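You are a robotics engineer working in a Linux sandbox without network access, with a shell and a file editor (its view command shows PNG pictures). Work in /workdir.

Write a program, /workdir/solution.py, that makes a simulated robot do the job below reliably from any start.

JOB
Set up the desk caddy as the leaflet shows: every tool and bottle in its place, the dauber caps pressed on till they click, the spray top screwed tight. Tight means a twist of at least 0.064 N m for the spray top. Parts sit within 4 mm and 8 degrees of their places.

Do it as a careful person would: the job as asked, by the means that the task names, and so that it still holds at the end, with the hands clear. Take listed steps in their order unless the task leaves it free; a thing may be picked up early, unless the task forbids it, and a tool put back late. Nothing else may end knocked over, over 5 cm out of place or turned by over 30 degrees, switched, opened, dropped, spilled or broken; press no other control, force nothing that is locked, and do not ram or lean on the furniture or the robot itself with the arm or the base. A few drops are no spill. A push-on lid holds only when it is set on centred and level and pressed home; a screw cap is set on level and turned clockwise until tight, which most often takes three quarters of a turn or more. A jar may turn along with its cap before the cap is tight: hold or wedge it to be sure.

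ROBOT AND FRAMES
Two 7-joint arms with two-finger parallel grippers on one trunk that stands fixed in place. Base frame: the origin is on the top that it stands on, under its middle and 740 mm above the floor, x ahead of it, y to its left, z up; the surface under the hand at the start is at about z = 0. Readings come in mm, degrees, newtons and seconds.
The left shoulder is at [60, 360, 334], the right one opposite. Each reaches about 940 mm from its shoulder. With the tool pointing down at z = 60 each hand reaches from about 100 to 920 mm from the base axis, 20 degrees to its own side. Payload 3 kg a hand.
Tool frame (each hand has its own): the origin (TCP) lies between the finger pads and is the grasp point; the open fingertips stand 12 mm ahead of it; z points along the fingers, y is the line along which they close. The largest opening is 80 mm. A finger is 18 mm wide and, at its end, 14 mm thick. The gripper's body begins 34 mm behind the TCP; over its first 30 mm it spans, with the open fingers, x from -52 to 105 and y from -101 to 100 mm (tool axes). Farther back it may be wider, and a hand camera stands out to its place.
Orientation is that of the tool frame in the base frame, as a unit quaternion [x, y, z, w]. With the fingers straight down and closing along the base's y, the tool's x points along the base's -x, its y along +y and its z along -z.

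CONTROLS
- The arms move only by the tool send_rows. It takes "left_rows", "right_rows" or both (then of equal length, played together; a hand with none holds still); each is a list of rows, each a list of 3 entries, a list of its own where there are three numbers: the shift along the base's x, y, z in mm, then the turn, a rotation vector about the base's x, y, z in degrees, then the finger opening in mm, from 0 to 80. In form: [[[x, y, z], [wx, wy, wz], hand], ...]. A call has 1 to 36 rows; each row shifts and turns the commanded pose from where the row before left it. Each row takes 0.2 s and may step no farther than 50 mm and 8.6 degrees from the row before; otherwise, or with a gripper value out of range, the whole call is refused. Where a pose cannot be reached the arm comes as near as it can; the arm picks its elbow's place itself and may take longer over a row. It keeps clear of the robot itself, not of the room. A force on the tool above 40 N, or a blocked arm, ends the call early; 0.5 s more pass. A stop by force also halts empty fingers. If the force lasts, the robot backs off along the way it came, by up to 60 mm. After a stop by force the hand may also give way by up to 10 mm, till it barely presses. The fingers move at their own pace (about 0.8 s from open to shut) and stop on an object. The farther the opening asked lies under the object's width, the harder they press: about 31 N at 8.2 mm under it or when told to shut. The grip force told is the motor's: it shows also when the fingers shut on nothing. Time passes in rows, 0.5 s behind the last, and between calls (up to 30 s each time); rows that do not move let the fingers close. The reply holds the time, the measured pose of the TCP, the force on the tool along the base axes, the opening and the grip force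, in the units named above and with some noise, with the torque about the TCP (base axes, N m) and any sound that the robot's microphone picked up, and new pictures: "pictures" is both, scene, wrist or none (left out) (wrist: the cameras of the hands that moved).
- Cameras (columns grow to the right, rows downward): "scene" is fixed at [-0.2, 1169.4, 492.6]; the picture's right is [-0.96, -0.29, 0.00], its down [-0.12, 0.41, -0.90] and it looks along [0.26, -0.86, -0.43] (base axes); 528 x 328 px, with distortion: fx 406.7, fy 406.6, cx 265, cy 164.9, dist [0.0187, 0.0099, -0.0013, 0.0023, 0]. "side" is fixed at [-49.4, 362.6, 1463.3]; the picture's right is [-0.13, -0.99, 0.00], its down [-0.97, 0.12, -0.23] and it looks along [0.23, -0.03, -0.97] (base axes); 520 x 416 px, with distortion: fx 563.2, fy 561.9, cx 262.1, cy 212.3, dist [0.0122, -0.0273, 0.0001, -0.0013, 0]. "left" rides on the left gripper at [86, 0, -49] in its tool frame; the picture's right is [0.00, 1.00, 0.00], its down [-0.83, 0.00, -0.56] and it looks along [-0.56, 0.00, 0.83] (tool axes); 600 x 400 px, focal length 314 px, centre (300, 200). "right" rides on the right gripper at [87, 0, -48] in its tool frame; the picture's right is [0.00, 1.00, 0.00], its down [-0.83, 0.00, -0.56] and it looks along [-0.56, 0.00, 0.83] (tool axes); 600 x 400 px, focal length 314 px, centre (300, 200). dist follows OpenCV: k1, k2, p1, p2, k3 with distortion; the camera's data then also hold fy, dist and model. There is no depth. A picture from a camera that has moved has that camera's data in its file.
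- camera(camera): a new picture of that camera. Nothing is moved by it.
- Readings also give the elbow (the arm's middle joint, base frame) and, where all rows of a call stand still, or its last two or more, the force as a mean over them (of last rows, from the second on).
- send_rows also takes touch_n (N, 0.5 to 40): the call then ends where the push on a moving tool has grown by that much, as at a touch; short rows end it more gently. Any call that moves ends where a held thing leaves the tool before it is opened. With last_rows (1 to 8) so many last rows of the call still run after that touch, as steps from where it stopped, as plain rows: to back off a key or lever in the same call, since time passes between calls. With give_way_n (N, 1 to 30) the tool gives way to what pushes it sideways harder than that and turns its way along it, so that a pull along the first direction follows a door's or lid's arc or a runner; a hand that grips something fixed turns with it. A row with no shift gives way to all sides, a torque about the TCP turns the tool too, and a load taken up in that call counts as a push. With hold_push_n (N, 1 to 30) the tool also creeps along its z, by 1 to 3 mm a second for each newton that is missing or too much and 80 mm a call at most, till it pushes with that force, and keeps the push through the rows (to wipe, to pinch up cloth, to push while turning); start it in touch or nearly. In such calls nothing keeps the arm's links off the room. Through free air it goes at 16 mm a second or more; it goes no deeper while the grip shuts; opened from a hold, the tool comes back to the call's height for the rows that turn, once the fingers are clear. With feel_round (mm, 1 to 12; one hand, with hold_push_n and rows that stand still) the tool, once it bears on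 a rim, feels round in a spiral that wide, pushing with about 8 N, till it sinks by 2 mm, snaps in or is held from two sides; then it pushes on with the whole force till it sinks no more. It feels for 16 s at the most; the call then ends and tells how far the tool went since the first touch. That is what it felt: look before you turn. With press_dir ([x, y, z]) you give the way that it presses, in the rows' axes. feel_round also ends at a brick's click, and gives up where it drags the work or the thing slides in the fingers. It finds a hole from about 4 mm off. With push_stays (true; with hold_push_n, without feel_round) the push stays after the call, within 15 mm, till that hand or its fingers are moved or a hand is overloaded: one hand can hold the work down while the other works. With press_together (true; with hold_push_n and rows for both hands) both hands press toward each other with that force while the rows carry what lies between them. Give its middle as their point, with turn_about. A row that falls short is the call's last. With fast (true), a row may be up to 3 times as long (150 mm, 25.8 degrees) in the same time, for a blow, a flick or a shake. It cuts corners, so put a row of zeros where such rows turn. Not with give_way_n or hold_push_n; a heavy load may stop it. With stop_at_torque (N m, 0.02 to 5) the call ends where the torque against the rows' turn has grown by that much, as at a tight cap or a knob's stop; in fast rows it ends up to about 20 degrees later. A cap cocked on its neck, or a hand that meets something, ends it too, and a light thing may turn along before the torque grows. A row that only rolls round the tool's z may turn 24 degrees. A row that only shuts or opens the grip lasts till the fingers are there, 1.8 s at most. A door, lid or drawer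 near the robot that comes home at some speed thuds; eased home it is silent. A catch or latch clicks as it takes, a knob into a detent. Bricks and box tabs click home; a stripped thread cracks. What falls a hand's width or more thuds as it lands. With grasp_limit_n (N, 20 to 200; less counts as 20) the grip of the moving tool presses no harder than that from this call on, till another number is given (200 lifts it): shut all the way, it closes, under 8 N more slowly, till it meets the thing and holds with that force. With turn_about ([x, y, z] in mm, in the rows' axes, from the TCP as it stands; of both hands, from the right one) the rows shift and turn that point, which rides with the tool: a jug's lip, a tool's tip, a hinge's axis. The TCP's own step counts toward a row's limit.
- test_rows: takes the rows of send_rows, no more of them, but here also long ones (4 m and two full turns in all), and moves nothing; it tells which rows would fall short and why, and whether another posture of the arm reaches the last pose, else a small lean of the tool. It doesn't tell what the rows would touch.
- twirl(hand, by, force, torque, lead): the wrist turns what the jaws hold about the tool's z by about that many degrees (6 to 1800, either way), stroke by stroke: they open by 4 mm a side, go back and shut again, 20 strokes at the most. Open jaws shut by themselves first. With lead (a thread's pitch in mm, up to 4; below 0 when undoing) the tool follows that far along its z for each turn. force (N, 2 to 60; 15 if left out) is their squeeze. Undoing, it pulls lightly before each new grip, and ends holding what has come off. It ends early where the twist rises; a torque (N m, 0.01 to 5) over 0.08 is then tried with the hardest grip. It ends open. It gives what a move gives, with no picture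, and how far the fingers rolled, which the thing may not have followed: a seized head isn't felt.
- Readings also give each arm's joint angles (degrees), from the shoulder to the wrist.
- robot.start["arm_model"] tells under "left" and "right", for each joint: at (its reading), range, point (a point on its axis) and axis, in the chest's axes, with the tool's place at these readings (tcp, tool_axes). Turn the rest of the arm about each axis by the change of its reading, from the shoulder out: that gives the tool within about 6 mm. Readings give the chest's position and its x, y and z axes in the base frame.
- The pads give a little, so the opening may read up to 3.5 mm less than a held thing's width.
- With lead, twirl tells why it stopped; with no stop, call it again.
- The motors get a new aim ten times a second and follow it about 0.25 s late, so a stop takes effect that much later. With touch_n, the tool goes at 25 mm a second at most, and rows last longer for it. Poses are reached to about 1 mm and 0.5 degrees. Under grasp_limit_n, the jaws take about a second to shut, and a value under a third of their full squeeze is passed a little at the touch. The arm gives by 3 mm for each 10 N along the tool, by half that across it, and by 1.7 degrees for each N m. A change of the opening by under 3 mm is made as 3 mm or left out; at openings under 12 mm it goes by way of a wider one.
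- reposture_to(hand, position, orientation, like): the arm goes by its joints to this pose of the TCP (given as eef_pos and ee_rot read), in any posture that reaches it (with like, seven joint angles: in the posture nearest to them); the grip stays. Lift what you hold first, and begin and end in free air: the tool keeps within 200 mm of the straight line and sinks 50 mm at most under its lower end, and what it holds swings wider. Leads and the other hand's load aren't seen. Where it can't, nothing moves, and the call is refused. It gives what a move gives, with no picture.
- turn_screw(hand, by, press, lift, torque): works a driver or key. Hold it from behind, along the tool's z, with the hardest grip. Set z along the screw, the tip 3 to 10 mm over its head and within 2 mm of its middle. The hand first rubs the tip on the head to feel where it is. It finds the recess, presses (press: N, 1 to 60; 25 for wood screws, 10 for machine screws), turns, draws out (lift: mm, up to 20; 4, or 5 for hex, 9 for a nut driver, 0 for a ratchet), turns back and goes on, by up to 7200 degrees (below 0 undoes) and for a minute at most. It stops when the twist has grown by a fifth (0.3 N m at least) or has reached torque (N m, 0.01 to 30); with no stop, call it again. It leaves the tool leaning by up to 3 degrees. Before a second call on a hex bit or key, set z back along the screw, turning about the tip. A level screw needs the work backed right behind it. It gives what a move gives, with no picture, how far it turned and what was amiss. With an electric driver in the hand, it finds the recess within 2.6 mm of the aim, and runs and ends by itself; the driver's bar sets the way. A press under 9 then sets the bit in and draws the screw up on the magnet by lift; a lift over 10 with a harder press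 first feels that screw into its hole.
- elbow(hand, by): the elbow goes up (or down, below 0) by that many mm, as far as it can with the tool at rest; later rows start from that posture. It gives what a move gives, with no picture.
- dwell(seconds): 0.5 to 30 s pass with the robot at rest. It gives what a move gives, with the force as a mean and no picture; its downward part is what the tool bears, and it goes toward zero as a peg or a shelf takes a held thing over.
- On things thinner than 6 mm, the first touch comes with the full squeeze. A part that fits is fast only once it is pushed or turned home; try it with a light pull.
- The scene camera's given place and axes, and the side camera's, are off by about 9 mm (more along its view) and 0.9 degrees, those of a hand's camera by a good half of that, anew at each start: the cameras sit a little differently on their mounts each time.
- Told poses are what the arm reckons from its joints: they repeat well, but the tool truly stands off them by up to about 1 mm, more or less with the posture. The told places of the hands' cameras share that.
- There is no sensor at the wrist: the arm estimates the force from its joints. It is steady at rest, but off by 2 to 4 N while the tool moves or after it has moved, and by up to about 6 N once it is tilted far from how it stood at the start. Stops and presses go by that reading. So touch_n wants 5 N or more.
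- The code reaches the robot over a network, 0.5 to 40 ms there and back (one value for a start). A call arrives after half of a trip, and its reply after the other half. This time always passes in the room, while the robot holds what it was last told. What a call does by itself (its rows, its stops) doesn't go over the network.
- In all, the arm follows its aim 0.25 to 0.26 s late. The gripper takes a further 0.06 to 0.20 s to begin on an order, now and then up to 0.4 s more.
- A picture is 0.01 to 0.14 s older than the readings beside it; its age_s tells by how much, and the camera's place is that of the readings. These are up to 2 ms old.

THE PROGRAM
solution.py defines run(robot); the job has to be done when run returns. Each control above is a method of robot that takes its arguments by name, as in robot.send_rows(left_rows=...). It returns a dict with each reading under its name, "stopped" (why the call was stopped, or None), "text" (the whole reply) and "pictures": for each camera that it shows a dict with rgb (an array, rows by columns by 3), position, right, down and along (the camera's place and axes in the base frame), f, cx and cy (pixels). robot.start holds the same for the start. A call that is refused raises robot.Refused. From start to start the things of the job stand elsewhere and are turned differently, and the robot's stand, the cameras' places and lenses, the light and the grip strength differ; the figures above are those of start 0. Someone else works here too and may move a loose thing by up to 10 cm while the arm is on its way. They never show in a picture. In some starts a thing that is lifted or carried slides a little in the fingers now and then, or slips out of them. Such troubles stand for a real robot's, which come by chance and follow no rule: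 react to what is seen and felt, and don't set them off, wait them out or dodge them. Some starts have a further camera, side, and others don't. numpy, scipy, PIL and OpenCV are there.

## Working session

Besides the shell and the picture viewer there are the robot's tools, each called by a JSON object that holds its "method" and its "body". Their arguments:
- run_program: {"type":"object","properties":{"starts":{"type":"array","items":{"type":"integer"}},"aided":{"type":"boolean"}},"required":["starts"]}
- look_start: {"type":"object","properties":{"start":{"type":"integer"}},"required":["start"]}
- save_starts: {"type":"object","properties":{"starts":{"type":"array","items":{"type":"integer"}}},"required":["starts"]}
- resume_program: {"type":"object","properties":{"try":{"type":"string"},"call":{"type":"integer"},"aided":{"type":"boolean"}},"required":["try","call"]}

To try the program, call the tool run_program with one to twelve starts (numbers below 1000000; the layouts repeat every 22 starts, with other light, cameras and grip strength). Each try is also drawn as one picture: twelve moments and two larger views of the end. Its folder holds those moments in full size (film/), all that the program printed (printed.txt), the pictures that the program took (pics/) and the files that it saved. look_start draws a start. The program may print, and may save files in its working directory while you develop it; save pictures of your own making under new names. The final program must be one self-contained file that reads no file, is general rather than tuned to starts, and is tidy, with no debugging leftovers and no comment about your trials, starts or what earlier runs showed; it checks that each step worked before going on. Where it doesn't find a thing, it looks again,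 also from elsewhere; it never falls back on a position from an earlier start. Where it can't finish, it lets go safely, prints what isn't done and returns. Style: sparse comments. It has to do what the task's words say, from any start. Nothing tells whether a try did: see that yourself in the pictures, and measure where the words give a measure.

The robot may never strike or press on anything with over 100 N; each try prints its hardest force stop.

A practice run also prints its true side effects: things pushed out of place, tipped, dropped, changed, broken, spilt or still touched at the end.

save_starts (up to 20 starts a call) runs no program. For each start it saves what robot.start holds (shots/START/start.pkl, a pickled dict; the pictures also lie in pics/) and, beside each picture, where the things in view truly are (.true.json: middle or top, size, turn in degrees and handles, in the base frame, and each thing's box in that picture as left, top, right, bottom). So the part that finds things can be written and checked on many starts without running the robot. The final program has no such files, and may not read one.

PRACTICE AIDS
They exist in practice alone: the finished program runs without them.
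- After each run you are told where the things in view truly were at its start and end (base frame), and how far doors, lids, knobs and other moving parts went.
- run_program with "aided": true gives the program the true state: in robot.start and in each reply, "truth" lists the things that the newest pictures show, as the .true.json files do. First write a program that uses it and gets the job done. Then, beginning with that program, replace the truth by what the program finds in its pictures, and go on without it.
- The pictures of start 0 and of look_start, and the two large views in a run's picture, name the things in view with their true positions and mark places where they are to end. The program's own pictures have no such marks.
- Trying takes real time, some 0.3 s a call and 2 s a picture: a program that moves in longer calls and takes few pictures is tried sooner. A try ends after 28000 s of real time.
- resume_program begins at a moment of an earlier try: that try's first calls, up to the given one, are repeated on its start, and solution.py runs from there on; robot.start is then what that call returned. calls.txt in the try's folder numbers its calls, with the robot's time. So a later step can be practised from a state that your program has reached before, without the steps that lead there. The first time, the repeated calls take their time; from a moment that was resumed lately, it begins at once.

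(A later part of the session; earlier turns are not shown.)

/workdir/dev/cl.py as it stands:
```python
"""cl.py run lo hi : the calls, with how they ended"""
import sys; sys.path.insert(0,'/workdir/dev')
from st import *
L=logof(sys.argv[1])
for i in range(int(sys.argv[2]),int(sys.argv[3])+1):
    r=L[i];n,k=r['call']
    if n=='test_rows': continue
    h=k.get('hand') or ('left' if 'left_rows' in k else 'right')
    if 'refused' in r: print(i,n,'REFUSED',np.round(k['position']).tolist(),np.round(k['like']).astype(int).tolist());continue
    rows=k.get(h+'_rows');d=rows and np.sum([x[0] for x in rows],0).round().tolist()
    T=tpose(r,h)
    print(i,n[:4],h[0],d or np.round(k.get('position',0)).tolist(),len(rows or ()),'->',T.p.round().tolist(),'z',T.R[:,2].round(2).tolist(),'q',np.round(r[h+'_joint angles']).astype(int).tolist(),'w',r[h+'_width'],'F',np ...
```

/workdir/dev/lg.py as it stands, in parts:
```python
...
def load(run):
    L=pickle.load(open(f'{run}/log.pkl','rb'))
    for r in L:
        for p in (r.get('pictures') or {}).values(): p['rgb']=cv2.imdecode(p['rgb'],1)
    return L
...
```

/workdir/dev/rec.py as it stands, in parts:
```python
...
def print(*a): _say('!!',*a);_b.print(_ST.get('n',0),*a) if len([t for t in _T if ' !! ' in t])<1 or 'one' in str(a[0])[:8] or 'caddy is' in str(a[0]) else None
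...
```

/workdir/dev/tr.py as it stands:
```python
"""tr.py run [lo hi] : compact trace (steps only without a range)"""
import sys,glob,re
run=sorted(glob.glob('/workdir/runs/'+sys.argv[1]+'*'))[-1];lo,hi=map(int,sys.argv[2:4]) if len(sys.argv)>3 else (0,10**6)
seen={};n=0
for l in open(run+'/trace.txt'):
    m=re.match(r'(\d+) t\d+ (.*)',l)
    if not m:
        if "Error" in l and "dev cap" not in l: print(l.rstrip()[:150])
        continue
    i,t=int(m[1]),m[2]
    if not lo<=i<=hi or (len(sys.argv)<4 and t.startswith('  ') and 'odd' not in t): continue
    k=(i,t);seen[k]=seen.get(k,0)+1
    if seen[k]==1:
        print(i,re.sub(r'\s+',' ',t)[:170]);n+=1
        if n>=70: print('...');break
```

```bash
cd /workdir; python dev/cl.py 040_start362 1 7; python dev/tr.py 040_start362 0 10; cat src/70_pilot.py
```

```text
1 send l [0.0, 0.0, 98.0] 3 -> [416.0, 550.0, 381.0] z [0.0, 0.0, -1.0] q [-29, -28, 1, 139, 0, 68, -29] w 80.0 F [1, 0, 2] 
2 send r [0.0, 0.0, 64.0] 2 -> [617.0, 74.0, 380.0] z [0.0, 0.0, -1.0] q [32, 29, 8, 70, -4, 80, 40] w 80.0 F [-1, 0, -2] 
3 repo l [204.0, 755.0, 380.0] 0 -> [203.0, 755.0, 380.0] z [0.0, 0.0, -1.0] q [-69, -24, -1, 136, 0, 68, 1] w 80.0 F [0, -1, 0] 
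4 repo r [204.0, -755.0, 380.0] 0 -> [644.0, -24.0, 380.0] z [-0.03, -0.04, -1.0] q [24, 24, 8, 78, -4, 81, 36] w 80.0 F [-1, -1, -2] stopped (right hand): the force on the tool passed its limit at 64 N (the readings are from after the stop); t
6 send r [0.0, 0.0, 50.0] 2 -> [644.0, -25.0, 429.0] z [-0.04, -0.04, -1.0] q [25, 25, 8, 70, -4, 89, 36] w 80.0 F [1, 0, -1] 
7 repo r [675.0, -496.0, 478.0] 0 -> [645.0, -35.0, 431.0] z [-0.02, -0.04, -1.0] q [24, 23, 7, 72, -4, 87, 36] w 80.0 F [0, 0, -1] stopped (right hand): the force on the tool passed its limit at 57 N (the readings are from after the stop); t
4 !! Stopped: the right hand met something
7 !! Not done: divider, black dauber, teal dauber, pink dauber, first cap, second cap, third cap, spritz bottle, mister, scrubber, spray top, dome brush, cup, glue pen, det
# ---------------------------------------------------------------- getting about

Route = namedtuple("Route", "cost station rise swings sink")
# the room that a way by the joints keeps: to a joint's end, the arm's base, the other arm and the things
AMPLE = np.array([6.0, 20, 50, 24])


class Router:
    """Finds ways for one arm from where it is."""

    def __init__(self, planner, arm, opening):
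        self.planner, self.arm, self.beside = planner, arm, planner.other(arm).posture
        self.relief, self.cloud = planner.world.relief(arm.held), arm.cloud(opening)[::2]
        self.rises = self.perches(arm.pose, arm.posture)

    def low_routes(self, stations, hover):
        """Ways by rows, no higher than need be."""
        arm, cloud, relief = self.arm, self.cloud, self.relief
        start, share = arm.pose, np.linspace(0, 1, 13)
        routes, paths = [], []
        for station in stations:
            goal = station.tool
            short = twist(goal.R @ start.R.T)
            for sweep in (short, short - 360 * np.sign(short)):
                if abs(sweep) > 300:
                    continue
                R = rz(sweep * share) @ rotmat(share[:, None] * rotvec(rz(-sweep) @ goal.R @ start.R.T)) @ start.R
                around = cloud @ R.transpose(0, 2, 1)
                for bulge in (0, 90, 200, -90):
                    p = start.p + share[:, None] * (goal.raised(hover).p - start.p)
                    p[:, 0] += bulge * np.sin(np.pi * share)
                    needs = [((relief.height(around + p[:, None], margin) - around[..., 2]).max() + 22, price)
                             for margin, price in ((24, 0), (8, 2), (4, 5))]
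                    price, cruise = min((price + need / 60, need) for need, price in needs)
                    if cruise < 480:
                        p[:, 2] = np.maximum(p[:, 2], cruise)
                        cost = station.cost - station.strain + price + abs(sweep) / 150 + abs(bulge) / 120
                        across = [Pose(*pose) for pose in zip(p, R)]
                        routes.append(Route(cost, station, [across[0], *across, across[-1], goal.raised(hover)], (), ()))
                        paths.append([start.towards(across[0], 0.5), *across,
                                      *(across[-1].towards(goal, s) for s in (0.35, 0.7, 1))])
        if not routes:
            return []
        q, strain = np.tile(arm.posture, (len(routes), 1)), []
        for poses in zip(*paths):
            q, ok = arm.chain.solve(q, np.array([a.p for a in poses]), np.array([a.R for a in poses]), 4)
            strain.append(self.planner.strain(arm, q, relief, self.beside) + np.where(ok, 0, np.inf))
        strain = 0.7 * strain[-1] + 0.3 * np.max(strain, 0)
        return [route._replace(cost=route.cost + s) for route, s in zip(routes, strain) if np.isfinite(s)]

    def leeway(self, q):
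        """The room that each posture leaves, as in AMPLE."""
        chain, hand, k = self.arm.chain, np.full(len(q), -np.inf), np.arange(len(q))
        (p, R), balls = chain.tool(q), chain.balls(q)
        points = self.cloud @ R.transpose(0, 2, 1).astype(np.float32) + p[:, None].astype(np.float32)
        for margin in (24, 14, 8, 4, 0):
            k = k[hand[k] < margin]
            above = (points[k, :, 2] - self.relief.height(points[k], margin)).min(1)
            hand[k] = np.maximum(hand[k], np.minimum(margin, 0.6 * above))
        gaps = own_gap(balls, self.relief), self.planner.gap_between(self.arm, balls, self.beside)
        return np.minimum(AMPLE, np.c_[(chain.slack(q), *gaps, hand)])

    def perches(self, pose, posture):
        """The poses and postures straight above this one that leave the hand most room."""
        tools, q = [pose], posture[None]
        for z in np.arange(pose.p[2] + 25, 430, 25):
            higher, ok = self.arm.chain.solve(q[-1:], pose.at_height(z).p[None], pose.R[None], 4)
            if not ok[0]:
                break
            tools, q = [*tools, pose.at_height(z)], np.vstack([q, higher])
        room = self.leeway(q)
        reached = np.logical_and.accumulate((room > np.minimum(room[0], AMPLE * 0.6) - 1)[:, :3].all(1))
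        best = np.flatnonzero(reached & (room[:, 3] >= room[reached, 3].max()))
        return [(tools[k], q[k]) for k in best[::-2] if all(apart(q[k], bad) > 60 for bad in self.arm.refused) or k == 0]

    def passage(self, ends):
        """A test of straight ways by the joints. Near the ends it puts up with as little room as these have."""
        least, up = self.leeway(ends) - AMPLE / 20, self.arm.pose.R[2]
        level = min(0.6, (self.arm.chain.tool(ends)[1][:, 2] @ up).min() - 0.3) if self.arm.held else -2
        refused = np.reshape(self.arm.refused, (-1, 7))

        def free(q):
            far = apart(q[:, None], ends)
            need = np.minimum(AMPLE, (least + AMPLE * np.maximum(0, far - 40)[..., None] / 400).min(1))
            shunned = (apart(q[:, None], refused) < np.minimum(far.min(1, keepdims=True), 250)).any(1)
            return (self.leeway(q) >= need).all(1) & (self.arm.chain.tool(q)[1][:, 2] @ up > level) & ~shunned

        def clear(a, b):
            a, b = np.broadcast_arrays(a, b)
            ok, pieces = free(b), 2
            while (k := np.flatnonzero(ok & (apart(a, b) > 10 * pieces))).size:
                shares = np.arange(1, pieces, 2)[:, None, None] / pieces
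                ok[k] = free((a[k] + shares * (b - a)[k]).reshape(-1, 7)).reshape(-1, len(k)).all(0)
                pieces *= 2
            return ok

        return clear

    def search(self, starts, goals, clear):
        """Grows ways at random from both ends till two of them meet; gives the postures on it, or None."""
        chain, trees = self.arm.chain, [[[q] for q in ends] for ends in (starts, goals)]
        for side in (0, 1) * 25:
            tips, others = (np.array([way[-1] for way in trees[k]]) for k in (side, 1 - side))
            u = DICE.random((3, 90, 1))
            aims = starts[0] + (1.4 * u[0] - 0.2) * (goals[0] - starts[0])
            raised = aims * (1, 0, 0, 0, 0, 0, 1) + (0, -20, 0, 135, 0, 65, 0) + np.outer(aims[:, 2], (0.7, 0, 0, 0, 0, 0, 0))
            aims += np.sqrt(u[1]) * (raised - aims) + DICE.normal(0, 25, aims.shape)
            k = apart(aims[:, None], tips).argmin(1)
            k[::2] = DICE.integers(len(tips), size=45)
            aims[::2] = tips[k[::2]] + DICE.normal(0, 40, (45, 7))
            aims = np.clip(aims, chain.low + (8, 8, 8, 30, 8, 8, 8), chain.high - 8) - tips[k]
            new = tips[k] + aims * np.minimum(1, 30 * 40 ** u[2] / apart(aims, 0)[:, None])
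            ways = [[*trees[side][i], q] for i, q, ok in zip(k, new, clear(tips[k], new)) if ok]
            if ways:
                new = np.array([way[-1] for way in ways])
                k = (apart(new[:, None], others) * DICE.uniform(1, 1.5, (len(new), len(others)))).argmin(1)
                whole = [way + trees[1 - side][i][::-1] for way, i, ok in zip(ways, k, clear(new, others[k])) if ok]
                if whole:
                    return np.array(min(whole, key=lambda way: apart(np.diff(way, axis=0), 0).sum()))[::1 - 2 * side]
                trees[side] += ways
        return None

    def high_route(self, station, hover, searching):
        """A way by the joints, above everything, which ends in the station's own posture."""
        above = station.tool.raised(hover)
        q = self.arm.chain.solve(station.posture[None], above.p[None], above.R[None], 5)[0][0]
        sinks = self.perches(above, q)
        if not self.rises or not sinks:
            return None
        starts, goals = (np.array([q for _, q in perches]) for perches in (self.rises, sinks))
        clear = self.passage(np.vstack([starts, goals]))
        height = 150 if self.arm.held else 250
        pairs = sorted(product(self.rises, sinks), key=lambda pair: sum(abs(tool.p[2] - height) for tool, _ in pair))
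        pairs = np.array([(a, b) for (_, a), (_, b) in pairs])
        way = next(iter(pairs[clear(pairs[:, 0], pairs[:, 1])]), None)
        way = self.search(starts, goals, clear) if way is None and searching else way
        if way is None:
            return None
        rise, stops = self.rises[apart(starts, way[0]).argmin()][0], []
        while len(way) > 1:
            skip = 1 + np.flatnonzero(clear(way[:1], way[1:])).max(initial=0)
            stops, way = stops + self.arm.chain.hops(way[0], way[skip]), way[skip:]
        return Route(station.cost + (10 if self.arm.held else 4) + len(stops), station, [rise], stops, [above])

    def routes(self, stations, hover, by_rows, by_joints):
        now = self.arm.pose.R
        near = sorted(stations, key=lambda s: s.cost + norm(rotvec(s.tool.R @ now.T)) / 120)
        routes = self.low_routes(near[:by_rows * (5 if by_joints else 30)], hover)
        for station in stations[:3 * by_joints]:
            if station.cost + 5 < min((route.cost for route in routes), default=np.inf):
                routes += filter(None, [self.high_route(station, hover, not routes)])
        return sorted(routes, key=lambda route: route.cost)


class Pilot:
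    def __init__(self, planner):
        self.planner = planner

    def park(self, arm, far=False):
        berth = arm.far_berth if far else arm.berth
        if abs(arm.posture - berth.posture).max() > 15:
            self.travel(arm, [berth], alone=False, by_rows=False)

    def make_way(self, arm, stations):
        """Parks the other arm, and this one first if that is needed for it."""
        other = self.planner.other(arm)
        balls = arm.chain.balls(np.array([arm.posture, *(station.posture for station in stations[:2])]))
        near, far = (self.planner.crowding(arm, balls, berth.posture) for berth in (other.berth, other.far_berth))
        for order in ([], [arm]):
            with suppress(NoWay):
                for first in order:
                    self.park(first)
                return self.park(other, far=(near > far + FAR_COST).any())

    def travel(self, arm, stations, hover=0.0, opening=None, alone=True, by_rows=True):
        """Takes the hand to hover over the best of these stations that it finds a way to, and gives that station."""
        if alone and stations:
            self.make_way(arm, stations)
        arm.refused.clear()
        for ways in ((by_rows, True), (True, False), (False, True), (True, False), (False, True), (True, True)):
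            routes = Router(self.planner, arm, opening).routes(stations, hover, *ways)[:6]
            route = next((route for route in routes
                          if arm.can_glide(*route.rise, *([] if route.swings else [route.station.tool]))), None)
            failed = [route.station] if route else stations[:3 * ways[1]]
            if route:
                arm.glide(*route.rise, opening=opening)
                if not route.swings:
                    return route.station
                if not all(arm.swing(*stop, piecemeal=True) for stop in route.swings):
                    continue
                if arm.can_glide(*route.sink, route.station.tool):
                    arm.glide(*route.sink, opening=opening)
                    return route.station
            self.planner.barred += [(arm, station.tool) for station in failed]
            stations = [s for s in stations if not any(alike(s.tool.p, s.tool.R, bad.tool) for bad in failed)] or stations
        self.planner.barred.append((arm, stations[0].tool))
        raise NoWay(f"the {arm.name} hand finds no way there")
```

```bash
cd /workdir; python dev/tr.py 040_start354 591 935 | grep -v " find " | cut -c1-110 | head -5; awk '$1>=586 && $1<=760 && /push/' runs/040_start354/trace.txt | sed -E 's/stopped in row ([0-9]).*limit at ([0-9]+) N.*/STOP r\1 \2/' | cut -c1-70 | awk 'NR%3==0' | head -60; awk '$1>=760' runs/040_start354/trace.txt | grep -v " find " | sed -E 's/stopped in row ([0-9]).*limit at ([0-9]+) N.*/STOP r\1 \2/' | cut -c1-130 | head -70
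```

```text
591  push [249.6 83. 89.7] Fz5 Tz-0.22 stopped in row 2 (left hand): the force on the tool passed its limit at
592  push [250.4 82.6 89.8] Fz7 Tz-0.23 stopped in row 2 (left hand): the force on the tool passed its limit a
593  push [248.9 81.6 89.5] Fz27 Tz-0.07 
594  push [246.9 82. 89.3] Fz24 Tz-0.16 
600  push [251.3 87.4 91.1] Fz5 Tz-0.15 stopped in row 5 (left hand): the force on the tool passed its limit a
588 t1192   push [251.   83.9  90.1] Fz18 Tz-0.18 
591 t1195   push [249.6  83.   89.7] Fz5 Tz-0.22 STOP r2 46
594 t1198   push [246.9  82.   89.3] Fz24 Tz-0.16 
602 t1207   push [252.4  83.1  90.4] Fz7 Tz-0.04 STOP r2 55
605 t1210   push [252.1  80.4  90.1] Fz10 Tz-0.14 STOP r2 42
608 t1212   push [249.7  78.7  89.7] Fz4 Tz-0.1 
615 t1221   push [251.3  85.   90.6] Fz18 Tz-0.16 
618 t1223   push [252.   81.7  90.1] Fz8 Tz-0.09 STOP r2 43
621 t1226   push [252.   78.9  88.5] Fz10 Tz-0.09 STOP r2 44
629 t1236   push [247.6  89.4  85.2] Fz0 Tz-0.01 
632 t1239   push [251.1  86.5  84.9] Fz1 Tz-0.03 STOP r2 48
635 t1242   push [253.   84.5  84.9] Fz5 Tz-0.17 STOP r2 56
643 t1251   push [250.7  85.7  84.7] Fz1 Tz-0.14 STOP r2 72
646 t1254   push [251.8  82.3  85.3] Fz1 Tz-0.12 STOP r2 40
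649 t1256   push [251.5  81.2  85.4] Fz5 Tz-0.08 STOP r2 59
656 t1264   push [250.8  82.1  86.9] Fz1 Tz-0.18 STOP r2 40
659 t1267   push [250.3  80.4  84.5] Fz4 Tz-0.24 STOP r2 54
662 t1269   push [250.7  79.8  84.6] Fz3 Tz-0.11 STOP r2 51
669 t1276   push [250.5  84.8  84.6] Fz3 Tz-0.08 STOP r2 49
672 t1279   push [250.3  83.6  84.7] Fz2 Tz-0.07 STOP r2 53
675 t1281   push [251.   82.8  84.9] Fz2 Tz0.07 STOP r2 62
682 t1288   push [251.   85.7  90.3] Fz0 Tz-0.17 STOP r2 46
685 t1290   push [251.5  84.6  90.3] Fz-0 Tz-0.1 STOP r2 50
688 t1292   push [252.   83.4  90.3] Fz1 Tz-0.03 STOP r2 54
695 t1299   push [251.4  83.   84.7] Fz0 Tz-0.15 STOP r2 50
698 t1302   push [250.4  82.9  84.4] Fz2 Tz-0.16 STOP r2 59
701 t1304   push [251.5  81.7  84.7] Fz4 Tz-0.17 STOP r2 46
708 t1311   push [251.   83.5  89.3] Fz0 Tz-0.3 STOP r2 54
711 t1314   push [252.2  80.7  85.3] Fz4 Tz-0.2 STOP r2 62
714 t1316   push [252.7  80.7  85.2] Fz4 Tz-0.11 STOP r2 49
721 t1323   push [251.5  82.5  87.1] Fz30 Tz0.03 
724 t1326   push [250.   82.9  84.8] Fz4 Tz-0.03 STOP r2 54
727 t1328   push [251.3  82.4  84.9] Fz4 Tz-0.2 STOP r2 58
734 t1336   push [253.   84.9  89.9] Fz2 Tz-0.17 STOP r2 63
737 t1339   push [252.   82.4  85.1] Fz2 Tz-0.24 STOP r2 45
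740 t1341   push [252.8  81.2  85.3] Fz2 Tz-0.06 STOP r2 57
747 t1348   push [252.5  85.9  89.7] Fz4 Tz-0.15 STOP r2 59
750 t1351   push [251.1  83.1  85.3] Fz3 Tz0.11 STOP r2 50
753 t1353   push [251.3  82.5  85.3] Fz-0 Tz-0.16 STOP r2 45
761 t1364   travel left [204. 754. 380.] c0.0 q[-69, -24, -1, 137, 0, 68, 1]
767 t1374   travel right [101. -20.  77.] c0.8 q[64, 10, 4, 156, 69, 48, 19]
768 t1375   sight dome brush [-1.4  1.3  0. ] -0.0 0.49
770 t1377   feel False left [-0.4  0.4 -0.4] F[-3. -2.  2.]
772 t1381   hold [ 0.1  0.  -0. ] [-0. -0. -0.] like 0.87 own w 50.4  
772 t1381 insert dome brush right s40 b45 y-15 c6.0
777 t1385   travel left [-303.  571.  380.] c0.0 q[-142, -24, -7, 136, -3, 68, 3]
779 t1390   travel right [233. 214.  94.] c6.0 q[66, 55, 4, 68, 10, 99, 16]
780 t1391   hold [ 0.1 -0.  -0. ] [ 0. -0.  0.] like 0.89 own w 50.4  
780 t1391   sight caddy [ 0.7 -2.2  0. ] 0.2 0.65
780 t1391   aim [  0.8  -2.3 -48.3] [-0.3  0.  -0. ] True
781 t1395   feel False left [ 0.2 -0.2  0.2] F[ 0. -2.  2.]
782 t1397   feel True left [0.7 0.1 5.4] F[-1. -3.  2.]
784 t1400   sight dome brush [1.1 0.5 0. ] -0.0 0.54
784 t1400 take cup right s62 b0 y60 c2.0 at [483.1 216.9  -0. ] y-61.6 t0
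786 t1405   travel right [482. 217.  98.] c0.0 q[64, 47, -13, 85, 12, 50, 49]
787 t1406   sight cup [ 0.1  1.  -0. ] -0.3 0.71
789 t1409   feel False left [-0.1 -0.2 -0.4] F[-2. -1. -0.]
791 t1413   hold [ 0.1 -0.2  0. ] [ 0.1 -0.  -0. ] like 0.77 own w 55.2  
791 t1413 insert cup right s62 b0 y60 c1.0
796 t1417   travel left [203. 754. 380.] c0.0 q[-69, -24, -1, 137, 0, 68, 0]
798 t1421   travel right [312. 202. 115.] c1.0 q[81, 30, -16, 112, 13, 39, 80]
799 t1422   hold [-0.2  0.  -0.1] [-0.   0.1 -0. ] like 0.77 own w 55.2  
799 t1422   sight caddy [ 1.1 -1.3  0. ] -0.1 0.88
799 t1422   aim [  1.   -1.7 -47.7] [-0.2 -0.4 -0.3] True
800 t1426   feel True left [-0.1 -0.5  6.7] F[ 1. -1. -0.]
801 t1443   push [315.5 198.1  94.4] Fz4 Tz-0.02 
802 t1444   feel True left [-0.7  0.8 31.8] F[-0. -1. -2.]
803 t1445 !! cup: it won't go in
803 t1445 insert cup right s62 b-0 y60 c1.0
805 t1449   travel right [314. 201. 116.] c1.0 q[81, 30, -15, 112, 12, 39, 82]
810 t1457   travel left [458. 179. 196.] c3.1 q[15, 5, 10, 131, -2, 67, -181]
813 t1462   travel left [500. 423. 237.] c6.3 q[-4, 5, -8, 124, 9, 78, -167]
817 t1473   hold [ 0.8 -1.  -1.6] [ 0.2 -0.6 -0. ] like 0.75 wit2 w 55.2  
817 t1473   sight caddy [ 0.9 -0.5  0. ] -0.3 0.66
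817 t1473   aim [  1.3  -0.3 -46.5] [ 0.4  0.6 -0.4] False
818 t1478   feel True left [-0.9 -0.   4.8] F[ 0. -1. -1.]
819 t1495   push [316.2 199.3  94. ] Fz4 Tz0.07 
820 t1496   feel True left [-0.9  0.1 29.8] F[ 0.  2. -2.]
821 t1497 !! cup: it won't go in
821 t1497 insert cup right s63 b1 y60 c1.0
823 t1501   travel right [316. 201. 117.] c1.0 q[79, 29, -14, 113, 12, 38, 81]
829 t1509   travel left [433.  79. 187.] c2.2 q[37, 15, 1, 119, -3, 76, -184]
832 t1515   travel left [470. 298. 240.] c3.3 q[18, -7, -14, 139, 11, 64, -149]
837 t1526   hold [ 2.8 -0.8 -1.8] [ 0.1 -4.9  0.1] like 0.74 wit2 w 55.0 SLID 
837 t1526   sight caddy [0.1 0.5 0. ] -0.0 0.67
837 t1526   aim [  1.7  -0.9 -47.6] [1.7 4.  0.1] False
838 t1531   feel True left [-0.6  0.9  4.8] F[ 2. -1. -0.]
839 t1548   push [316.9 199.1  93.3] Fz8 Tz-0.02 
840 t1549   feel True left [ 0.3 -0.2 28.9] F[-1.  2. -2.]
841 t1550 !! cup: it won't go in
841 t1550 put_down cup right [ 420. -180.    0.] y0.0 t0
843 t1555 !! cup: the right hand met something
843 t1555 put_down cup right [ 420. -180.    0.] y0.0 t0
845 t1558 !! cup: the right hand met something
845 t1558 put_down cup right [ 420. -180.    0.] y0.0 t0
847 t1561 !! cup: the right hand met something
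847 t1561 put_down cup right [ 420. -180.    0.] y0.0 t0
849 t1564 !! cup: the right hand met something
849 t1564 put_down cup right [ 420. -180.    0.] y0.0 t0
851 t1566 !! cup: the right hand met something
851 t1566 abandon cup
851 t1566 put_down cup right [ 420. -180.    0.] y0.0 t0
853 t1569 put_down cup right [ 420. -180.    0.] y0.0 t0
855 t1572 put_down cup right [ 420. -180.    0.] y0.0 t0
858 t1575   feel True left [  0.3   0.1 162.1] F[-2.  1.  7.]
861 t1578 take creaser left s61 b-75 y90 c18.1 at [404.  494.8  16.5] y154.6 t90
866 t1602   travel right [ 204. -754.  380.] c0.0 q[-68, -24, -1, 137, -1, 68, 1]
872 t1610   travel left [378. 440.  40.] c4.9 q[11, 19, -2, 163, 63, -15, -169]
873 t1611   sight creaser [-0.2  0.3  0. ] -0.0 0.91
```

View /workdir/runs/040_start362/film.png

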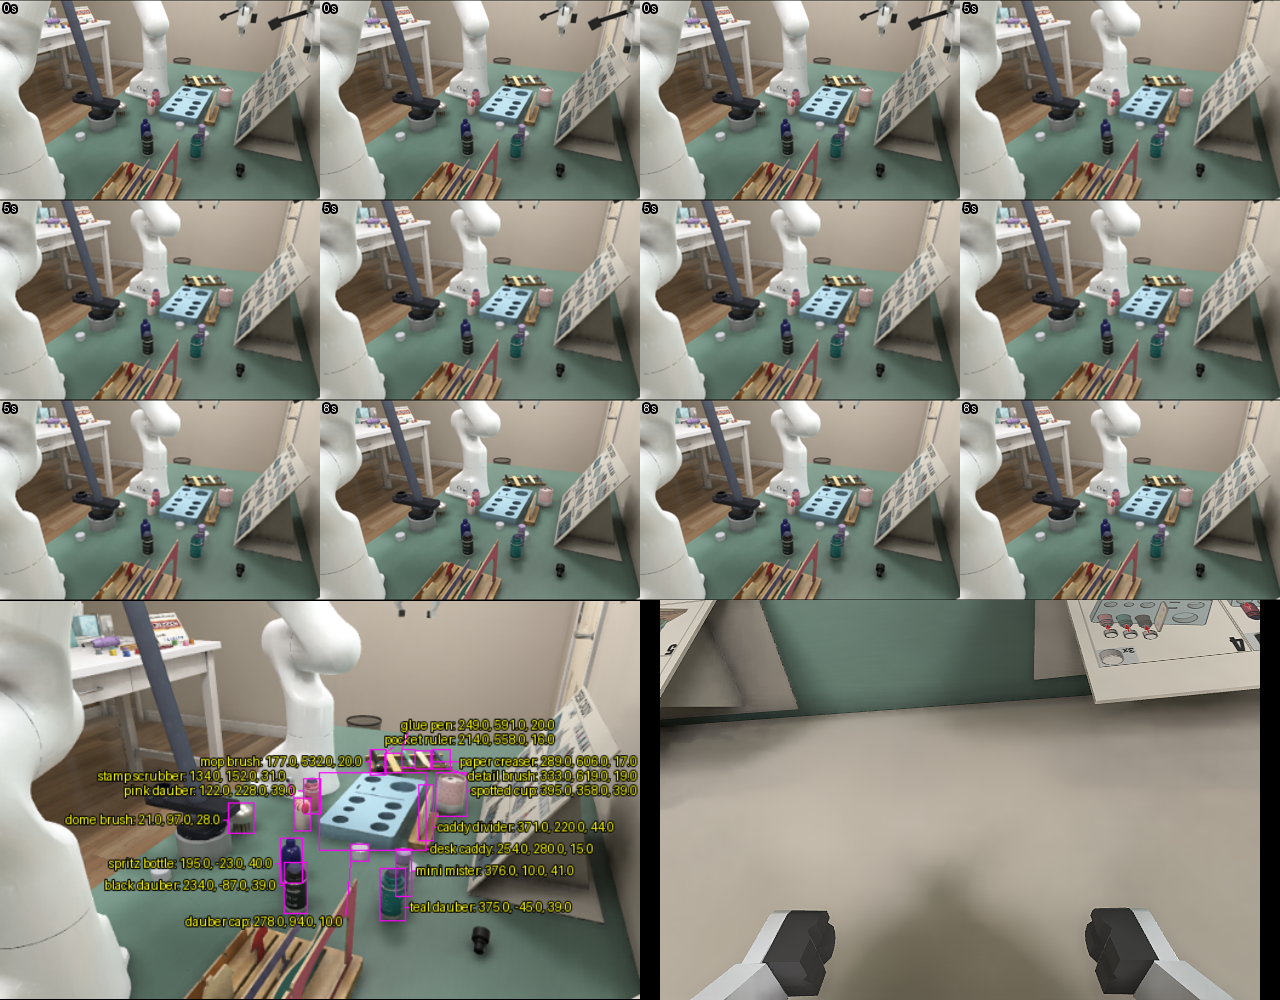

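```bash
cd /workdir; cat > solution.py <<'EOF'
import cv2, numpy as np
def run(robot):
    s=robot.start
    for k in ('stopped','clock','right_eef_pos','right_ee_rot','right_contact_force','right_width','right_joint angles','left_eef_pos','right_elbow'): print(k,s.get(k))
    for c in ('scene','right','side'):
        try:
            r=robot.camera(camera=c)
            cv2.imwrite(f'p_{c}.png',r['pictures'][c]['rgb'][...,::-1])
        except Exception as e: print(c,e)
EOF
grep -n "def take_stock" -A32 src/75_lookout.py; grep -n "class World" -A30 src/40_world.py
```

```text
57:    def take_stock(self):
58-        """Finds the caddy, learns on it how the cameras sit, and finds all the rest."""
59-        world, caddy = self.world, self.world["caddy"]
60-        for arm in self.arms:
61-            arm.glide(arm.pose.at_height(380))
62-        for arm in self.arms:
63-            arm.swing(arm.berth.tool, arm.berth.posture)
64-        for scatter in (0, 50):
65-            views = self.survey(scatter)
66-            if self.find_caddy(views) and self.find_leaflet(views):
67-                break
68-        if caddy.pose is None:
69-            raise Setback("the caddy is nowhere to be seen")
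70-        world.map_clutter(views)
71-        for arm in self.arms[::-1]:
72-            close = []
73-            for _ in range(2):
74-                with suppress(NoWay):
75-                    close.append(self.look_at(caddy.pose(UP * 30), (240, 460), close, [arm]))
76-            views += close
77-            self.calibrate(views, 3, 1.5)
78-        self.find_all(views)
79-
80-    def find_caddy(self, views):
81-        world, caddy = self.world, self.world["caddy"]
82-        caddy.pose, sure = world.find(caddy, views)
83-        if sure > LIKELY:
84-            self.calibrate(views, 10, 6)
85-            either_way = [world.settle(caddy, caddy.pose @ flat_pose(0, 0, 0, yaw), views, BARE, 14)[0] for yaw in (0, 180)]
86-            caddy.pose, sure = max((world.settle(caddy, pose, views, BARE) for pose in either_way), key=lambda found: found[1])
87-            self.calibrate(views, 6, 3, 2)
88-        caddy.pose = caddy.pose if sure > 0.25 else None
89-        return sure > 0.25
82:class World:
83-    def __init__(self, shoulders):
84-        self.things = {name: Thing(name) for name in ("caddy", "leaflet", *STANDS, *SEATS)}
85-        self.wall = 630.0
86-        self.robot, self.keep_out = np.zeros((2, *GRID_SIZE), np.float32)
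87-        stamp(self.robot, SHAPES["mast"].points)
88-        for shoulder in shoulders:
89-            stamp(self.robot, SHAPES["pedestal"].points + shoulder * (1, 1, 0))
90-            stamp(self.keep_out, SHAPES["keep-out"].points + shoulder * (1, 1, 0))
91-        self.clutter = np.full(GRID_SIZE, 280, np.float32)
92-        self.bulk = np.zeros(GRID_SIZE, bool)
93-
94-    def __getitem__(self, name):
95-        return self.things[name]
96-
97-    def riders(self, host):
98-        direct = [thing for thing in self.things.values() if thing.host is host]
99-        return direct + [rider for thing in direct for rider in self.riders(thing)]
100-
101-    def move(self, thing, pose):
102-        """Gives a thing a new pose; whatever stands in it goes along."""
103-        for rider in self.riders(thing):
104-            rider.pose = pose @ thing.pose.inv() @ rider.pose
105-        thing.pose = pose
106-
107-    def place(self, thing, pose):
108-        """Notes a thing that has turned up somewhere new."""
109-        if thing.name in SEATS or thing.pose is None:
110-            self.lose(thing, pose.p)
111-        else:
112-            self.move(thing, pose)
```

{"method": "resume_program", "body": {"try": "040_start354", "call": 842, "aided": true}}

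```text
start 354: the program ran to its end; ended at 1548 s after 3 calls; force stops 85, the hardest at 137 N; side effects: none; picture: runs/041_start354/film.png
truly, at the start (base frame, mm): desk caddy middle [308.0, 130.0, 15.0], turned -90.0 degrees; spotted cup middle [477.0, 229.0, 39.0], turned -61.0 degrees; dome brush middle [98.0, -18.0, 28.0], turned -123.0 degrees; caddy divider middle [458.0, 20.0, 44.0], turned -82.0 degrees; pocket ruler middle [293.0, 466.0, 16.0], turned 155.0 degrees; paper creaser middle [377.0, 438.0, 17.0], turned 155.0 degrees; black dauber middle [217.0, -104.0, 39.0], turned -46.0 degrees; teal dauber middle [452.0, -178.0, 39.0], turned -15.0 degrees; pink dauber middle [158.0, -239.0, 39.0], turned 130.0 degrees; spritz bottle middle [52.0, -155.0, 40.0], turned 114.0 degrees; mini mister middle [449.0, -84.0, 41.0], turned 50.0 degrees; stamp scrubber middle [595.0, -186.0, 31.0], turned 40.0 degrees; mop brush middle [249.0, 479.0, 20.0], turned 155.0 degrees; glue pen middle [340.0, 460.0, 20.0], turned 155.0 degrees; detail brush middle [414.0, 411.0, 19.0], turned 155.0 degrees; dauber cap middle [393.0, -126.0, 10.0], turned -35.0 degrees
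truly, at the end (base frame, mm): desk caddy middle [272.0, 110.0, 15.0], turned -85.0 degrees; spotted cup middle [485.0, 226.0, 39.0], turned -66.0 degrees; dome brush middle [234.0, 210.0, 58.0], turned -58.0 degrees; caddy divider middle [270.0, 130.0, 46.0], turned 5.0 degrees; pocket ruler middle [293.0, 466.0, 16.0], turned 155.0 degrees; paper creaser middle [377.0, 438.0, 17.0], turned 155.0 degrees; teal dauber middle [321.0, 49.0, 45.0], turned -8.0 degrees; spritz bottle middle [233.0, 91.0, 46.0], turned 11.0 degrees; mini mister middle [238.0, 41.0, 47.0], turned 55.0 degrees; stamp scrubber middle [243.0, -9.0, 37.0], turned 47.0 degrees; mop brush middle [249.0, 479.0, 20.0], turned 155.0 degrees; glue pen middle [340.0, 460.0, 20.0], turned 155.0 degrees; detail brush middle [414.0, 411.0, 19.0], turned 155.0 degrees; dauber cap middle [315.0, 98.0, 80.0], turned -45.0 degrees; spray top middle [233.0, 91.0, 90.0], turned 149.0 degrees; slotted block middle [457.0, 20.0, 9.0], turned -83.0 degrees
stopped None
clock 1547.6
right_eef_pos [414.0, -168.7, 45.8]
right_ee_rot [-0.457, 0.884, -0.095, 0.018]
right_contact_force [-0.4, -0.7, -1.2]
right_width 0.0
right_joint angles [51.9, 17.0, -22.9, 153.6, -25.8, 10.1, 0.7]
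left_eef_pos [204.0, 754.4, 380.2]
right_elbow [187.2, -250.1, 614.0]
```

```bash
cd /workdir; awk '$1>=753 && $1<=761' runs/040_start354/trace.txt | sed -E 's/stopped in row ([0-9]).*limit at ([0-9]+) N.*/STOP r\1 \2/' | cut -c1-150; grep -o "limit at [0-9]* N" runs/040_start354/trace.txt | sort -k3 -n | tail -3; sed -n 112,215p src/40_world.py
```

```text
753 t1353   push [251.3  82.5  85.3] Fz-0 Tz-0.16 STOP r2 45
755 t1356   sight spray top [ 1.1 -4.3  0. ] -0.0 0.71
755 t1356   screw (True, array([-0.18, -0.12, -0.19, -0.11, -0.19, -0.11, -0.16, -0.12, -0.11, -0.14, -0.05, -0.11, -0.15, -0.16, -0.07, -0.1 , -0.05]
755 t1356 take dome brush right s41 b45 y0 c9.0 at [ 97.5 -18.9   0. ] y0.0 t0
761 t1364   travel left [204. 754. 380.] c0.0 q[-69, -24, -1, 137, 0, 68, 1]
limit at 78 N
limit at 103 N
limit at 138 N
            self.move(thing, pose)
        if thing.kind == "cap" and pose.R[:, 2] @ thing.last_axis < -0.5:
            pose = pose @ CAP_OVER
        thing.pose, thing.doubted, thing.fast, thing.twists = pose, False, False, []
        self.explain_clutter(thing)

    def lose(self, thing, near):
        for lost in (*self.riders(thing), thing):
            lost.last_axis = lost.last_axis if lost.pose is None else lost.pose.R[:, 2]
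            lost.pose, lost.host, lost.last_place, lost.doubted = None, None, near, False

    def seat(self, thing):
        """Where a thing belongs, once its host is in place too."""
        host = self[SEATS[thing.name].host]
        return (self.seat(host) if host.name in SEATS and not host.seated else host.pose) @ SEATS[thing.name].place

    def relief(self, *without, clutter=True, as_seated=()):
        heights = self.robot.copy()
        if clutter:
            heights = np.max([heights, self.keep_out, self.clutter], 0)
            heights[int((self.wall - GRID_LOW[0]) / CELL):] = 2000
        for thing in self.things.values():
            if thing in as_seated:
                stamp(heights, self.seat(thing)(thing.shape.points))
            elif thing.pose is not None and thing not in without:
                stamp(heights, thing.pose(thing.shape.points))
        return Relief(heights)

    def map_clutter(self, views):
        """Outlines, from the bare desk that shows around it, all that is neither desk nor a known thing."""
        step, levels = CELL * COARSE, np.arange(0, 290, 20.0)
        size = GRID_SIZE // COARSE
        floor = np.dstack([*np.meshgrid(*(GRID_LOW[k] + step * (np.arange(size[k]) + 0.5) for k in (0, 1)), indexing="ij"),
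                           np.zeros(size)])
        voxels = floor[:, :, None] + levels[:, None] * UP
        free = np.zeros(voxels.shape[:3], bool)
        for view in views:
            bare = cv2.erode((LIKENESS[view.code, 0] > 0.5).astype(np.uint8), np.ones((3, 3), np.uint8))
            uv, depth = view.project(voxels)
            free |= (view.sample(bare, uv) > 0) & (depth > 0)
        known = self.relief(clutter=False).height(floor, 16) > 0
        strange = cv2.morphologyEx((~free[..., 0] & ~known).astype(np.uint8), cv2.MORPH_OPEN, np.ones((2, 2), np.uint8),
                                   anchor=(0, 0))
        strange[floor[..., 0] < DESK[0][0]] = 0
        heights = strange * np.minimum(np.cumprod(~free, 2).sum(2) * 20 + 10, 280)
        bulk = cv2.morphologyEx(strange, cv2.MORPH_OPEN, np.ones((9, 9), np.uint8))
        self.clutter, bulk = (np.kron(v, np.ones((COARSE, COARSE))).astype(np.float32) for v in (heights, bulk))
        self.clutter, self.bulk = widen(self.clutter, 6), widen(bulk, 8) > 0

    def explain_clutter(self, thing):
        """Takes a thing that has been found out of the clutter."""
        footprint = np.zeros(GRID_SIZE, np.float32)
        footprint[cells(thing.pose(thing.shape.points))] = 1
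        self.clutter[(widen(footprint, 60) > 0) & ~self.bulk] = 0

    def likeness(self, thing, pose, views, relief):
        """How far the thing's colours show where it would be seen, and how much of it would be seen."""
        P, N, C = thing.shape.skin
        total = weight = 0.0
        for view in views:
            eye = view.pose.p
            ray = unit(pose.inv()(eye) - P)
            uv, depth = view.project(pose(P))
            code = view.codes(uv)
            k = np.flatnonzero(((ray * N).sum(1) > 0.2) & (code != BLIND) & (depth > 10))
            path = P[k, None] + ray[k, None] * np.geomspace(2, 2 * thing.shape.reach, 10)[:, None]
            k = k[~thing.shape.holds(path).any(1) & ~relief.hides(pose(P[k]), eye)]
            total, weight = total + LENIENT[code[k], C[k]].sum(), weight + len(k)
        return total / max(weight, 1), weight / len(P)

    def settle(self, thing, pose, views, relief, slack=3.0):
        """Fits a thing that rests on a level floor; gives its pose and how sure it is."""
        turning = thing.shape.order > 0 or 20 < pose.tilt() < 160
        if thing.kind == "cup" and pose.tilt() < 20:
            pose = by_handle(fit(thing.shape, pose, views, (slack, slack, 0, 0, 0, 0), slack=slack)[0], views, relief)
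        sigma = (slack, slack, 0.3, 0.1, 0.1, 60 * slack / thing.shape.reach * turning)
        fitted, support = fit(thing.shape, pose, views, sigma, hidden=relief.hides, slack=slack)
        R = rz(twist(fitted.R @ pose.R.T)) @ pose.R
        level = Pose(fitted(thing.shape.centre) - R @ thing.shape.centre, R).at_height(pose.p[2])
        return level, support * self.likeness(thing, fitted, views, relief)[0]

    def find(self, thing, views, area=DESK, rests=None, shape=None):
        """The likeliest place of a thing that nothing else is known to take up, and how sure it is."""
        shape, leaflet = shape or thing.shape, self["leaflet"]
        if area is DESK and leaflet.pose is not None:
            views = [view.without(leaflet.pose(leaflet.shape.corners), edge=1) for view in views]
        relief = self.relief(thing, *self.riders(thing), clutter=False)
        rests = rests or [shape.resting(shape.rests[0])]
        floor = max(rest(shape.corners)[:, 2].min() for rest in rests)

        def allowed(points):
            borne = (relief.height(points) < floor + 4) & (relief.height(points, 20) > floor - 4)
            return borne & ~(self.bulk[cells(points)] & (shape.reach < 150))

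        best = None, 0.0
        for score, pose in search(shape, views, *area, rests, allowed):
            skin = pose(shape.skin[0])
            if np.mean(skin[:, 2] < relief.height(skin) - 3) < 0.3 and score > 0.15:
                model = copy.copy(thing)
                model.shape = shape
                pose, sure = self.settle(model, pose, views, relief, max(4.0, shape.reach / 12))
                if np.sqrt(sure * score) > best[1]:
                    best = pose, np.sqrt(sure * score)
        return best
```

```bash
cd /workdir; python - <<'EOF'
import pickle,glob,numpy as np
for s in range(22):
    d=pickle.load(open(f'shots/{s}/start.pkl','rb'))
    print(s,np.round(d['left_eef_pos']).astype(int),np.round(d['right_eef_pos']).astype(int),end=' | ' if s%2==0 else '\n')
EOF
sed -n 1,56p src/75_lookout.py; sed -n 90,256p src/75_lookout.py
```

```text
0 [394 544 283] [522  37 291] | 1 [447 480 346] [657  21 290]
2 [364 564 323] [650   5 304] | 3 [468 482 346] [556  62 291]
4 [454 511 252] [556  65 338] | 5 [483 488 345] [588  93 321]
6 [453 489 354] [634  88 250] | 7 [604 307 284] [ 598 -141  337]
8 [537 -27 347] [ 446 -496  355] | 9 [405 536 260] [587   6 264]
10 [433 470 342] [583  56 285] | 11 [527 349 251] [ 659 -135  266]
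12 [447 446 258] [606 -83 261] | 13 [518 227 276] [ 620 -250  340]
14 [453 496 352] [616   4 286] | 15 [371 501 316] [593 104 249]
16 [419 515 347] [584 -18 325] | 17 [405 489 250] [540   8 298]
18 [376 568 258] [485  14 351] | 19 [ 68 780 270] [550 104 350]
20 [362 566 276] [484  27 301] | 21 [586 -40 341] [ 407 -446  332]
# ---------------------------------------------------------------- looking

CERTAIN, SURE, LIKELY = 0.45, 0.38, 0.15
SURVEY = [(440, y) for y in (665, 475, 285, 95)] + [(200, y) for y in (95, 285, 475, 665)]


def around(point, by):
    return np.maximum(point[:2] - by, DESK[0]), np.minimum(point[:2] + by, DESK[1])


class Lookout:
    def __init__(self, pilot):
        self.pilot, self.planner = pilot, pilot.planner
        self.world, self.arms = self.planner.world, self.planner.arms

    def backdrop(self, arm):
        """The robot's own parts, where this arm's camera might take them for something else."""
        screens = arm.link_screens()[:17] + self.planner.other(arm).link_screens()
        return screens + [part.corners.reshape(-1, 3) for part in SHAPES["mast"].parts]

    def survey(self, scatter=0):
        """Pictures of the whole desk from above, by one arm after the other."""
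        views = []
        for arm in self.arms:
            for x, y in SURVEY + DICE.uniform(-scatter, scatter, (len(SURVEY), 2)):
                for yaw in (0, -35, 35, -70):
                    R = tool_axes(yaw * arm.side, 34 if x < 320 else 28 - scatter / 5)
                    tool = Pose((x, y * arm.side, 420) - R @ EYE.p, R)
                    q, ok = (v[0] for v in arm.chain.postures(tool.p[None], R[None]))
                    ok &= arm.chain.slack(q) > 4
                    if ok.any() and arm.swing(tool, q[ok.argmax()]):
                        views.append(arm.look().without(*self.backdrop(arm), edge=1))
                        break
            arm.swing(arm.berth.tool, arm.berth.posture)
        return views

    def look_at(self, point, distances, taken=(), arms=None, alone=True):
        """A new view of a point, by the free hand that has it easiest."""
        options = []
        for arm in arms or self.planner.free_arms():
            stations = self.planner.viewpoints(arm, point, distances, taken, alone)
            if stations:
                options.append((stations[0].cost + 2 * arm.parked, arm, stations))
        if not options:
            raise NoWay("there is nowhere to look from")
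        _, arm, stations = min(options, key=lambda option: option[0])
        self.pilot.travel(arm, stations, opening=80, alone=alone)
        return arm.look()

    def calibrate(self, views, *slacks):
        caddy, cameras = self.world["caddy"], [arm.camera for arm in self.arms]
        for slack in slacks:
            caddy.pose, _ = fit(caddy.shape, caddy.pose, views, (10, 10, 0, 0, 0, 5), slack=slack, cameras=cameras)
            for camera in cameras:
                place_by_fingers([view for view in views if view.camera is camera][:8])


    def find_leaflet(self, views):
        leaflet, y = self.world["leaflet"], self.world["caddy"].pose.p[1]
        pose, sure = self.world.find(leaflet, views, ((400, y - 300), (800, y + 300)))
        if sure > SURE:
            fits = [fit(leaflet.shape, pose @ Pose((aside, 0, 0)), views, (8, 8, 0.3, 0.1, 0.1, 2), slack=10)
                    for aside in range(-80, 81, 8)]
            leaflet.pose = max(fits, key=lambda fitted: fitted[1])[0]
            self.world.wall = leaflet.pose(leaflet.shape.corners)[:, 0].max()
        return sure > SURE

    def find_all(self, views):
        world = self.world
        for name in (*STANDS, "cup", *WELLS, *CAPS, "spray top"):
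            thing = world[name]
            if thing.pose is None:
                pose, sure = world.find(thing, views, shape=LOADED.get(name))
                thing.pose = pose if sure > SURE else None
                for rider, place in STANDS.get(name, {}).items() if thing.pose else ():
                    pose, sure = world.settle(world[rider], thing.pose @ place, views, world.relief(clutter=False), 2)
                    if sure > LIKELY:
                        world[rider].pose, world[rider].host = pose, thing
        world.map_clutter(views)
        for thing in world.things.values():
            if thing.pose is not None:
                world.explain_clutter(thing)

    def sight(self, thing, views, enough=CERTAIN):
        """Tells whether the views show the thing about where it should be, and notes exactly where."""
        relief = self.world.relief(thing, clutter=False)
        pose, sure = self.world.settle(thing, thing.pose, views, relief)
        if not sure:
            # With no clear edge in sight, the colours have to tell.
            like, seen = self.world.likeness(thing, thing.pose, views, relief)
            pose, sure = thing.pose, 0.6 * like * (seen > 0.1)
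        if sure > enough:
            self.world.move(thing, pose)
            thing.doubted = False
            if thing.kind == "cup" and thing.seated and abs(twist(pose.R @ self.world.seat(thing).R.T)) > 6:
                thing.host = None
        return sure > enough

    def audit(self, view):
        """Notes what the view should show and doesn't."""
        world = self.world
        for thing in world.things.values():
            loose = thing.host is None and thing.pose is not None and all(arm.held is not thing for arm in self.arms)
            if loose and thing.name != "leaflet" and norm(thing.centre - view.pose.p) < 450:
                like, seen = world.likeness(thing, thing.pose, [view], world.relief(thing, clutter=False))
                thing.doubted |= bool(seen > 0.2 and like < LIKELY)

    def spot(self, thing, views, area):
        """Looks for a thing in the views: where it was, on its stand, or standing or lying anywhere in the area."""
        world = self.world
        if thing.pose is not None:
            if self.sight(thing, views):
                return True
            stand = thing.host if thing.host and thing.host.name in STANDS else None
            if stand and self.spot(stand, views, area) and self.sight(thing, views, LIKELY):
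                return True
        best, sure = None, SURE
        for floor, tilt in product((0, 30, 20, 14, FLOOR) if thing.name in SEATS else (0,), thing.shape.rests):
            shape = LOADED.get(thing.name) if thing.pose is None else None
            pose, surer = world.find(thing, views, area, [thing.shape.resting(tilt, floor)], shape)
            if surer > sure:
                best, sure = pose, surer + 0.03
        if thing.pose is not None and self.sight(thing, views, LIKELY if best is None else sure - 0.1):
            return True
        if best is not None:
            world.place(thing, best)
        return best is not None

    def seek(self, thing):
        """Looks for a thing from several sides where it was last or should be, then all over the desk."""
        world = self.world
        for name, load in STANDS.items():
            if thing.name in load and thing.pose is None and thing.last_place is None:
                if world[name].pose is None:
                    self.seek(world[name])
                thing.pose, thing.host = world[name].pose @ load[thing.name], world[name]
        views, near = [], thing.last_place if thing.pose is None else thing.centre
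        for reach in (150, 200, 300) if near is not None else ():
            with suppress(NoWay):
                views.append(self.look_at(near * (1, 1, 0), (120 + reach, 300 + reach), views))
            if len(views) > 1 and self.spot(thing, views, around(near, reach + thing.shape.reach)):
                for other in world.things.values():
                    if other.doubted:
                        self.sight(other, views)
                return
        for arm in self.arms:
            self.pilot.park(arm)
        if not self.spot(thing, self.survey(50), DESK):
            world.lose(thing, near)
            raise Impasse(f"the {thing.name} is nowhere to be seen")

    def check_hold(self, arm, views, over_seat=False):
        """Measures how the thing sits in the fingers. The hand's own camera mostly just suspects that it has slid."""
        thing, (hold, level), own = arm.held, arm.taken, views[0].camera is arm.camera
        frame, relief = arm.pose @ level, self.world.relief(thing, *self.world.riders(thing), clutter=False)
        long = thing.kind in TOOLS
        if own and long and not over_seat:
            return

        def fitted(pose, sigma):
            pose, support = fit(thing.shape, pose, views, sigma, frame, relief.hides, 2.0 if own else 3.0)
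            return pose, support * self.world.likeness(thing, pose, views, relief)[0]

        sigma = (2, 1.5, 2, 0.7, 1.5, 0.7) if not own else (0.4, 0.2, 0.6, 0.3 + 0.4 * long, 0.4 + long, 0.3)
        pose, sure = fitted(arm.pose @ hold, sigma)
        slid, _ = polish(thing.shape, pose, views, (10, 0.5, 10, 0.5, 8, 0.5), frame, rounds=7, count=200)
        slid, surer = fitted(slid, (3, 0.2 if own else 1.5, 3, 0.3, 3, 0.3))
        far = norm(slid(thing.shape.corners) - pose(thing.shape.corners)).max() > 4
        arm.slid = arm.pose.inv() @ slid if far and surer > sure + (0.12 if own else 0.04) else None
        if arm.slid and (not own or long or arm.balks > 1):
            pose, sure, arm.taken, arm.slid = slid, surer, (arm.slid, level), None
        if sure < 0.1 and arm.width < 2:
            raise Dropped(arm)
        arm.hold, thing.pose = arm.pose.inv() @ pose, pose

    def caddy_in(self, views, held):
        """The caddy's pose as these views have it, with their cameras' errors."""
        caddy = self.world["caddy"]
        hidden = self.world.relief(held, caddy, clutter=False).hides
        views = [view.without(held.pose(held.shape.points[::5])) for view in views]
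        return fit(caddy.shape, caddy.pose, views, (2, 2, 1, 0.3, 0.3, 1), hidden=hidden, slack=2.0)[0]

    def witness(self, arm):
        """Views by the other hand of what this one holds over its seat, brought in line with each other."""
        views, other = [], self.planner.other(arm)
        other.trail.clear()
        for _ in range(3):
            with suppress(NoWay):
                if len(views) < 2:
                    view = self.look_at(arm.held.pose.p, (220, 520), views, [other], alone=False)
                    views.append(view.without(*arm.screens(), edge=3))
        with suppress(NoWay):
            other.retrace()
        for view in views[1:]:
            view.told = self.caddy_in(views[:1], arm.held) @ self.caddy_in([view], arm.held).inv() @ view.told
        return views

    def sight_seat(self, thing, views):
        """Where the held thing belongs, as these views show it, or None if they don't."""
        world, caddy = self.world, self.world["caddy"]
        host, views = world[SEATS[thing.name].host], [view.without(thing.pose(thing.shape.points[::5])) for view in views]
        if not self.sight(caddy, views, LIKELY):
            return None
        pose = self.caddy_in(views, thing)
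        if host is not caddy:
            relief, sigma = world.relief(thing, host, clutter=False), (1, 1, 0.1, 0.05, 0.05, 3 * host.shape.order)
            pose = fit(host.shape, pose @ caddy.pose.inv() @ host.pose, views, sigma, hidden=relief.hides, slack=2)[0]
            like, seen = world.likeness(host, pose, views, relief)
            if seen > 0.05 and like < LIKELY:
                return None
        seat = pose @ SEATS[thing.name].place
        return flat_pose(*seat.p, twist(seat.R))

    def inspect(self):
        """Looks the caddy over, and doubts what doesn't show in its seat."""
        world, views = self.world, []
        for _ in range(3):
            with suppress(NoWay):
                views.append(self.look_at(world["caddy"].pose(UP * 40), (280, 420), views))
        for thing in world.things.values():
            if thing.seated:
                like, seen = world.likeness(thing, thing.pose, views, world.relief(thing, clutter=False))
                thing.doubted = bool(seen > 0.1 and like < 2 * LIKELY)
```

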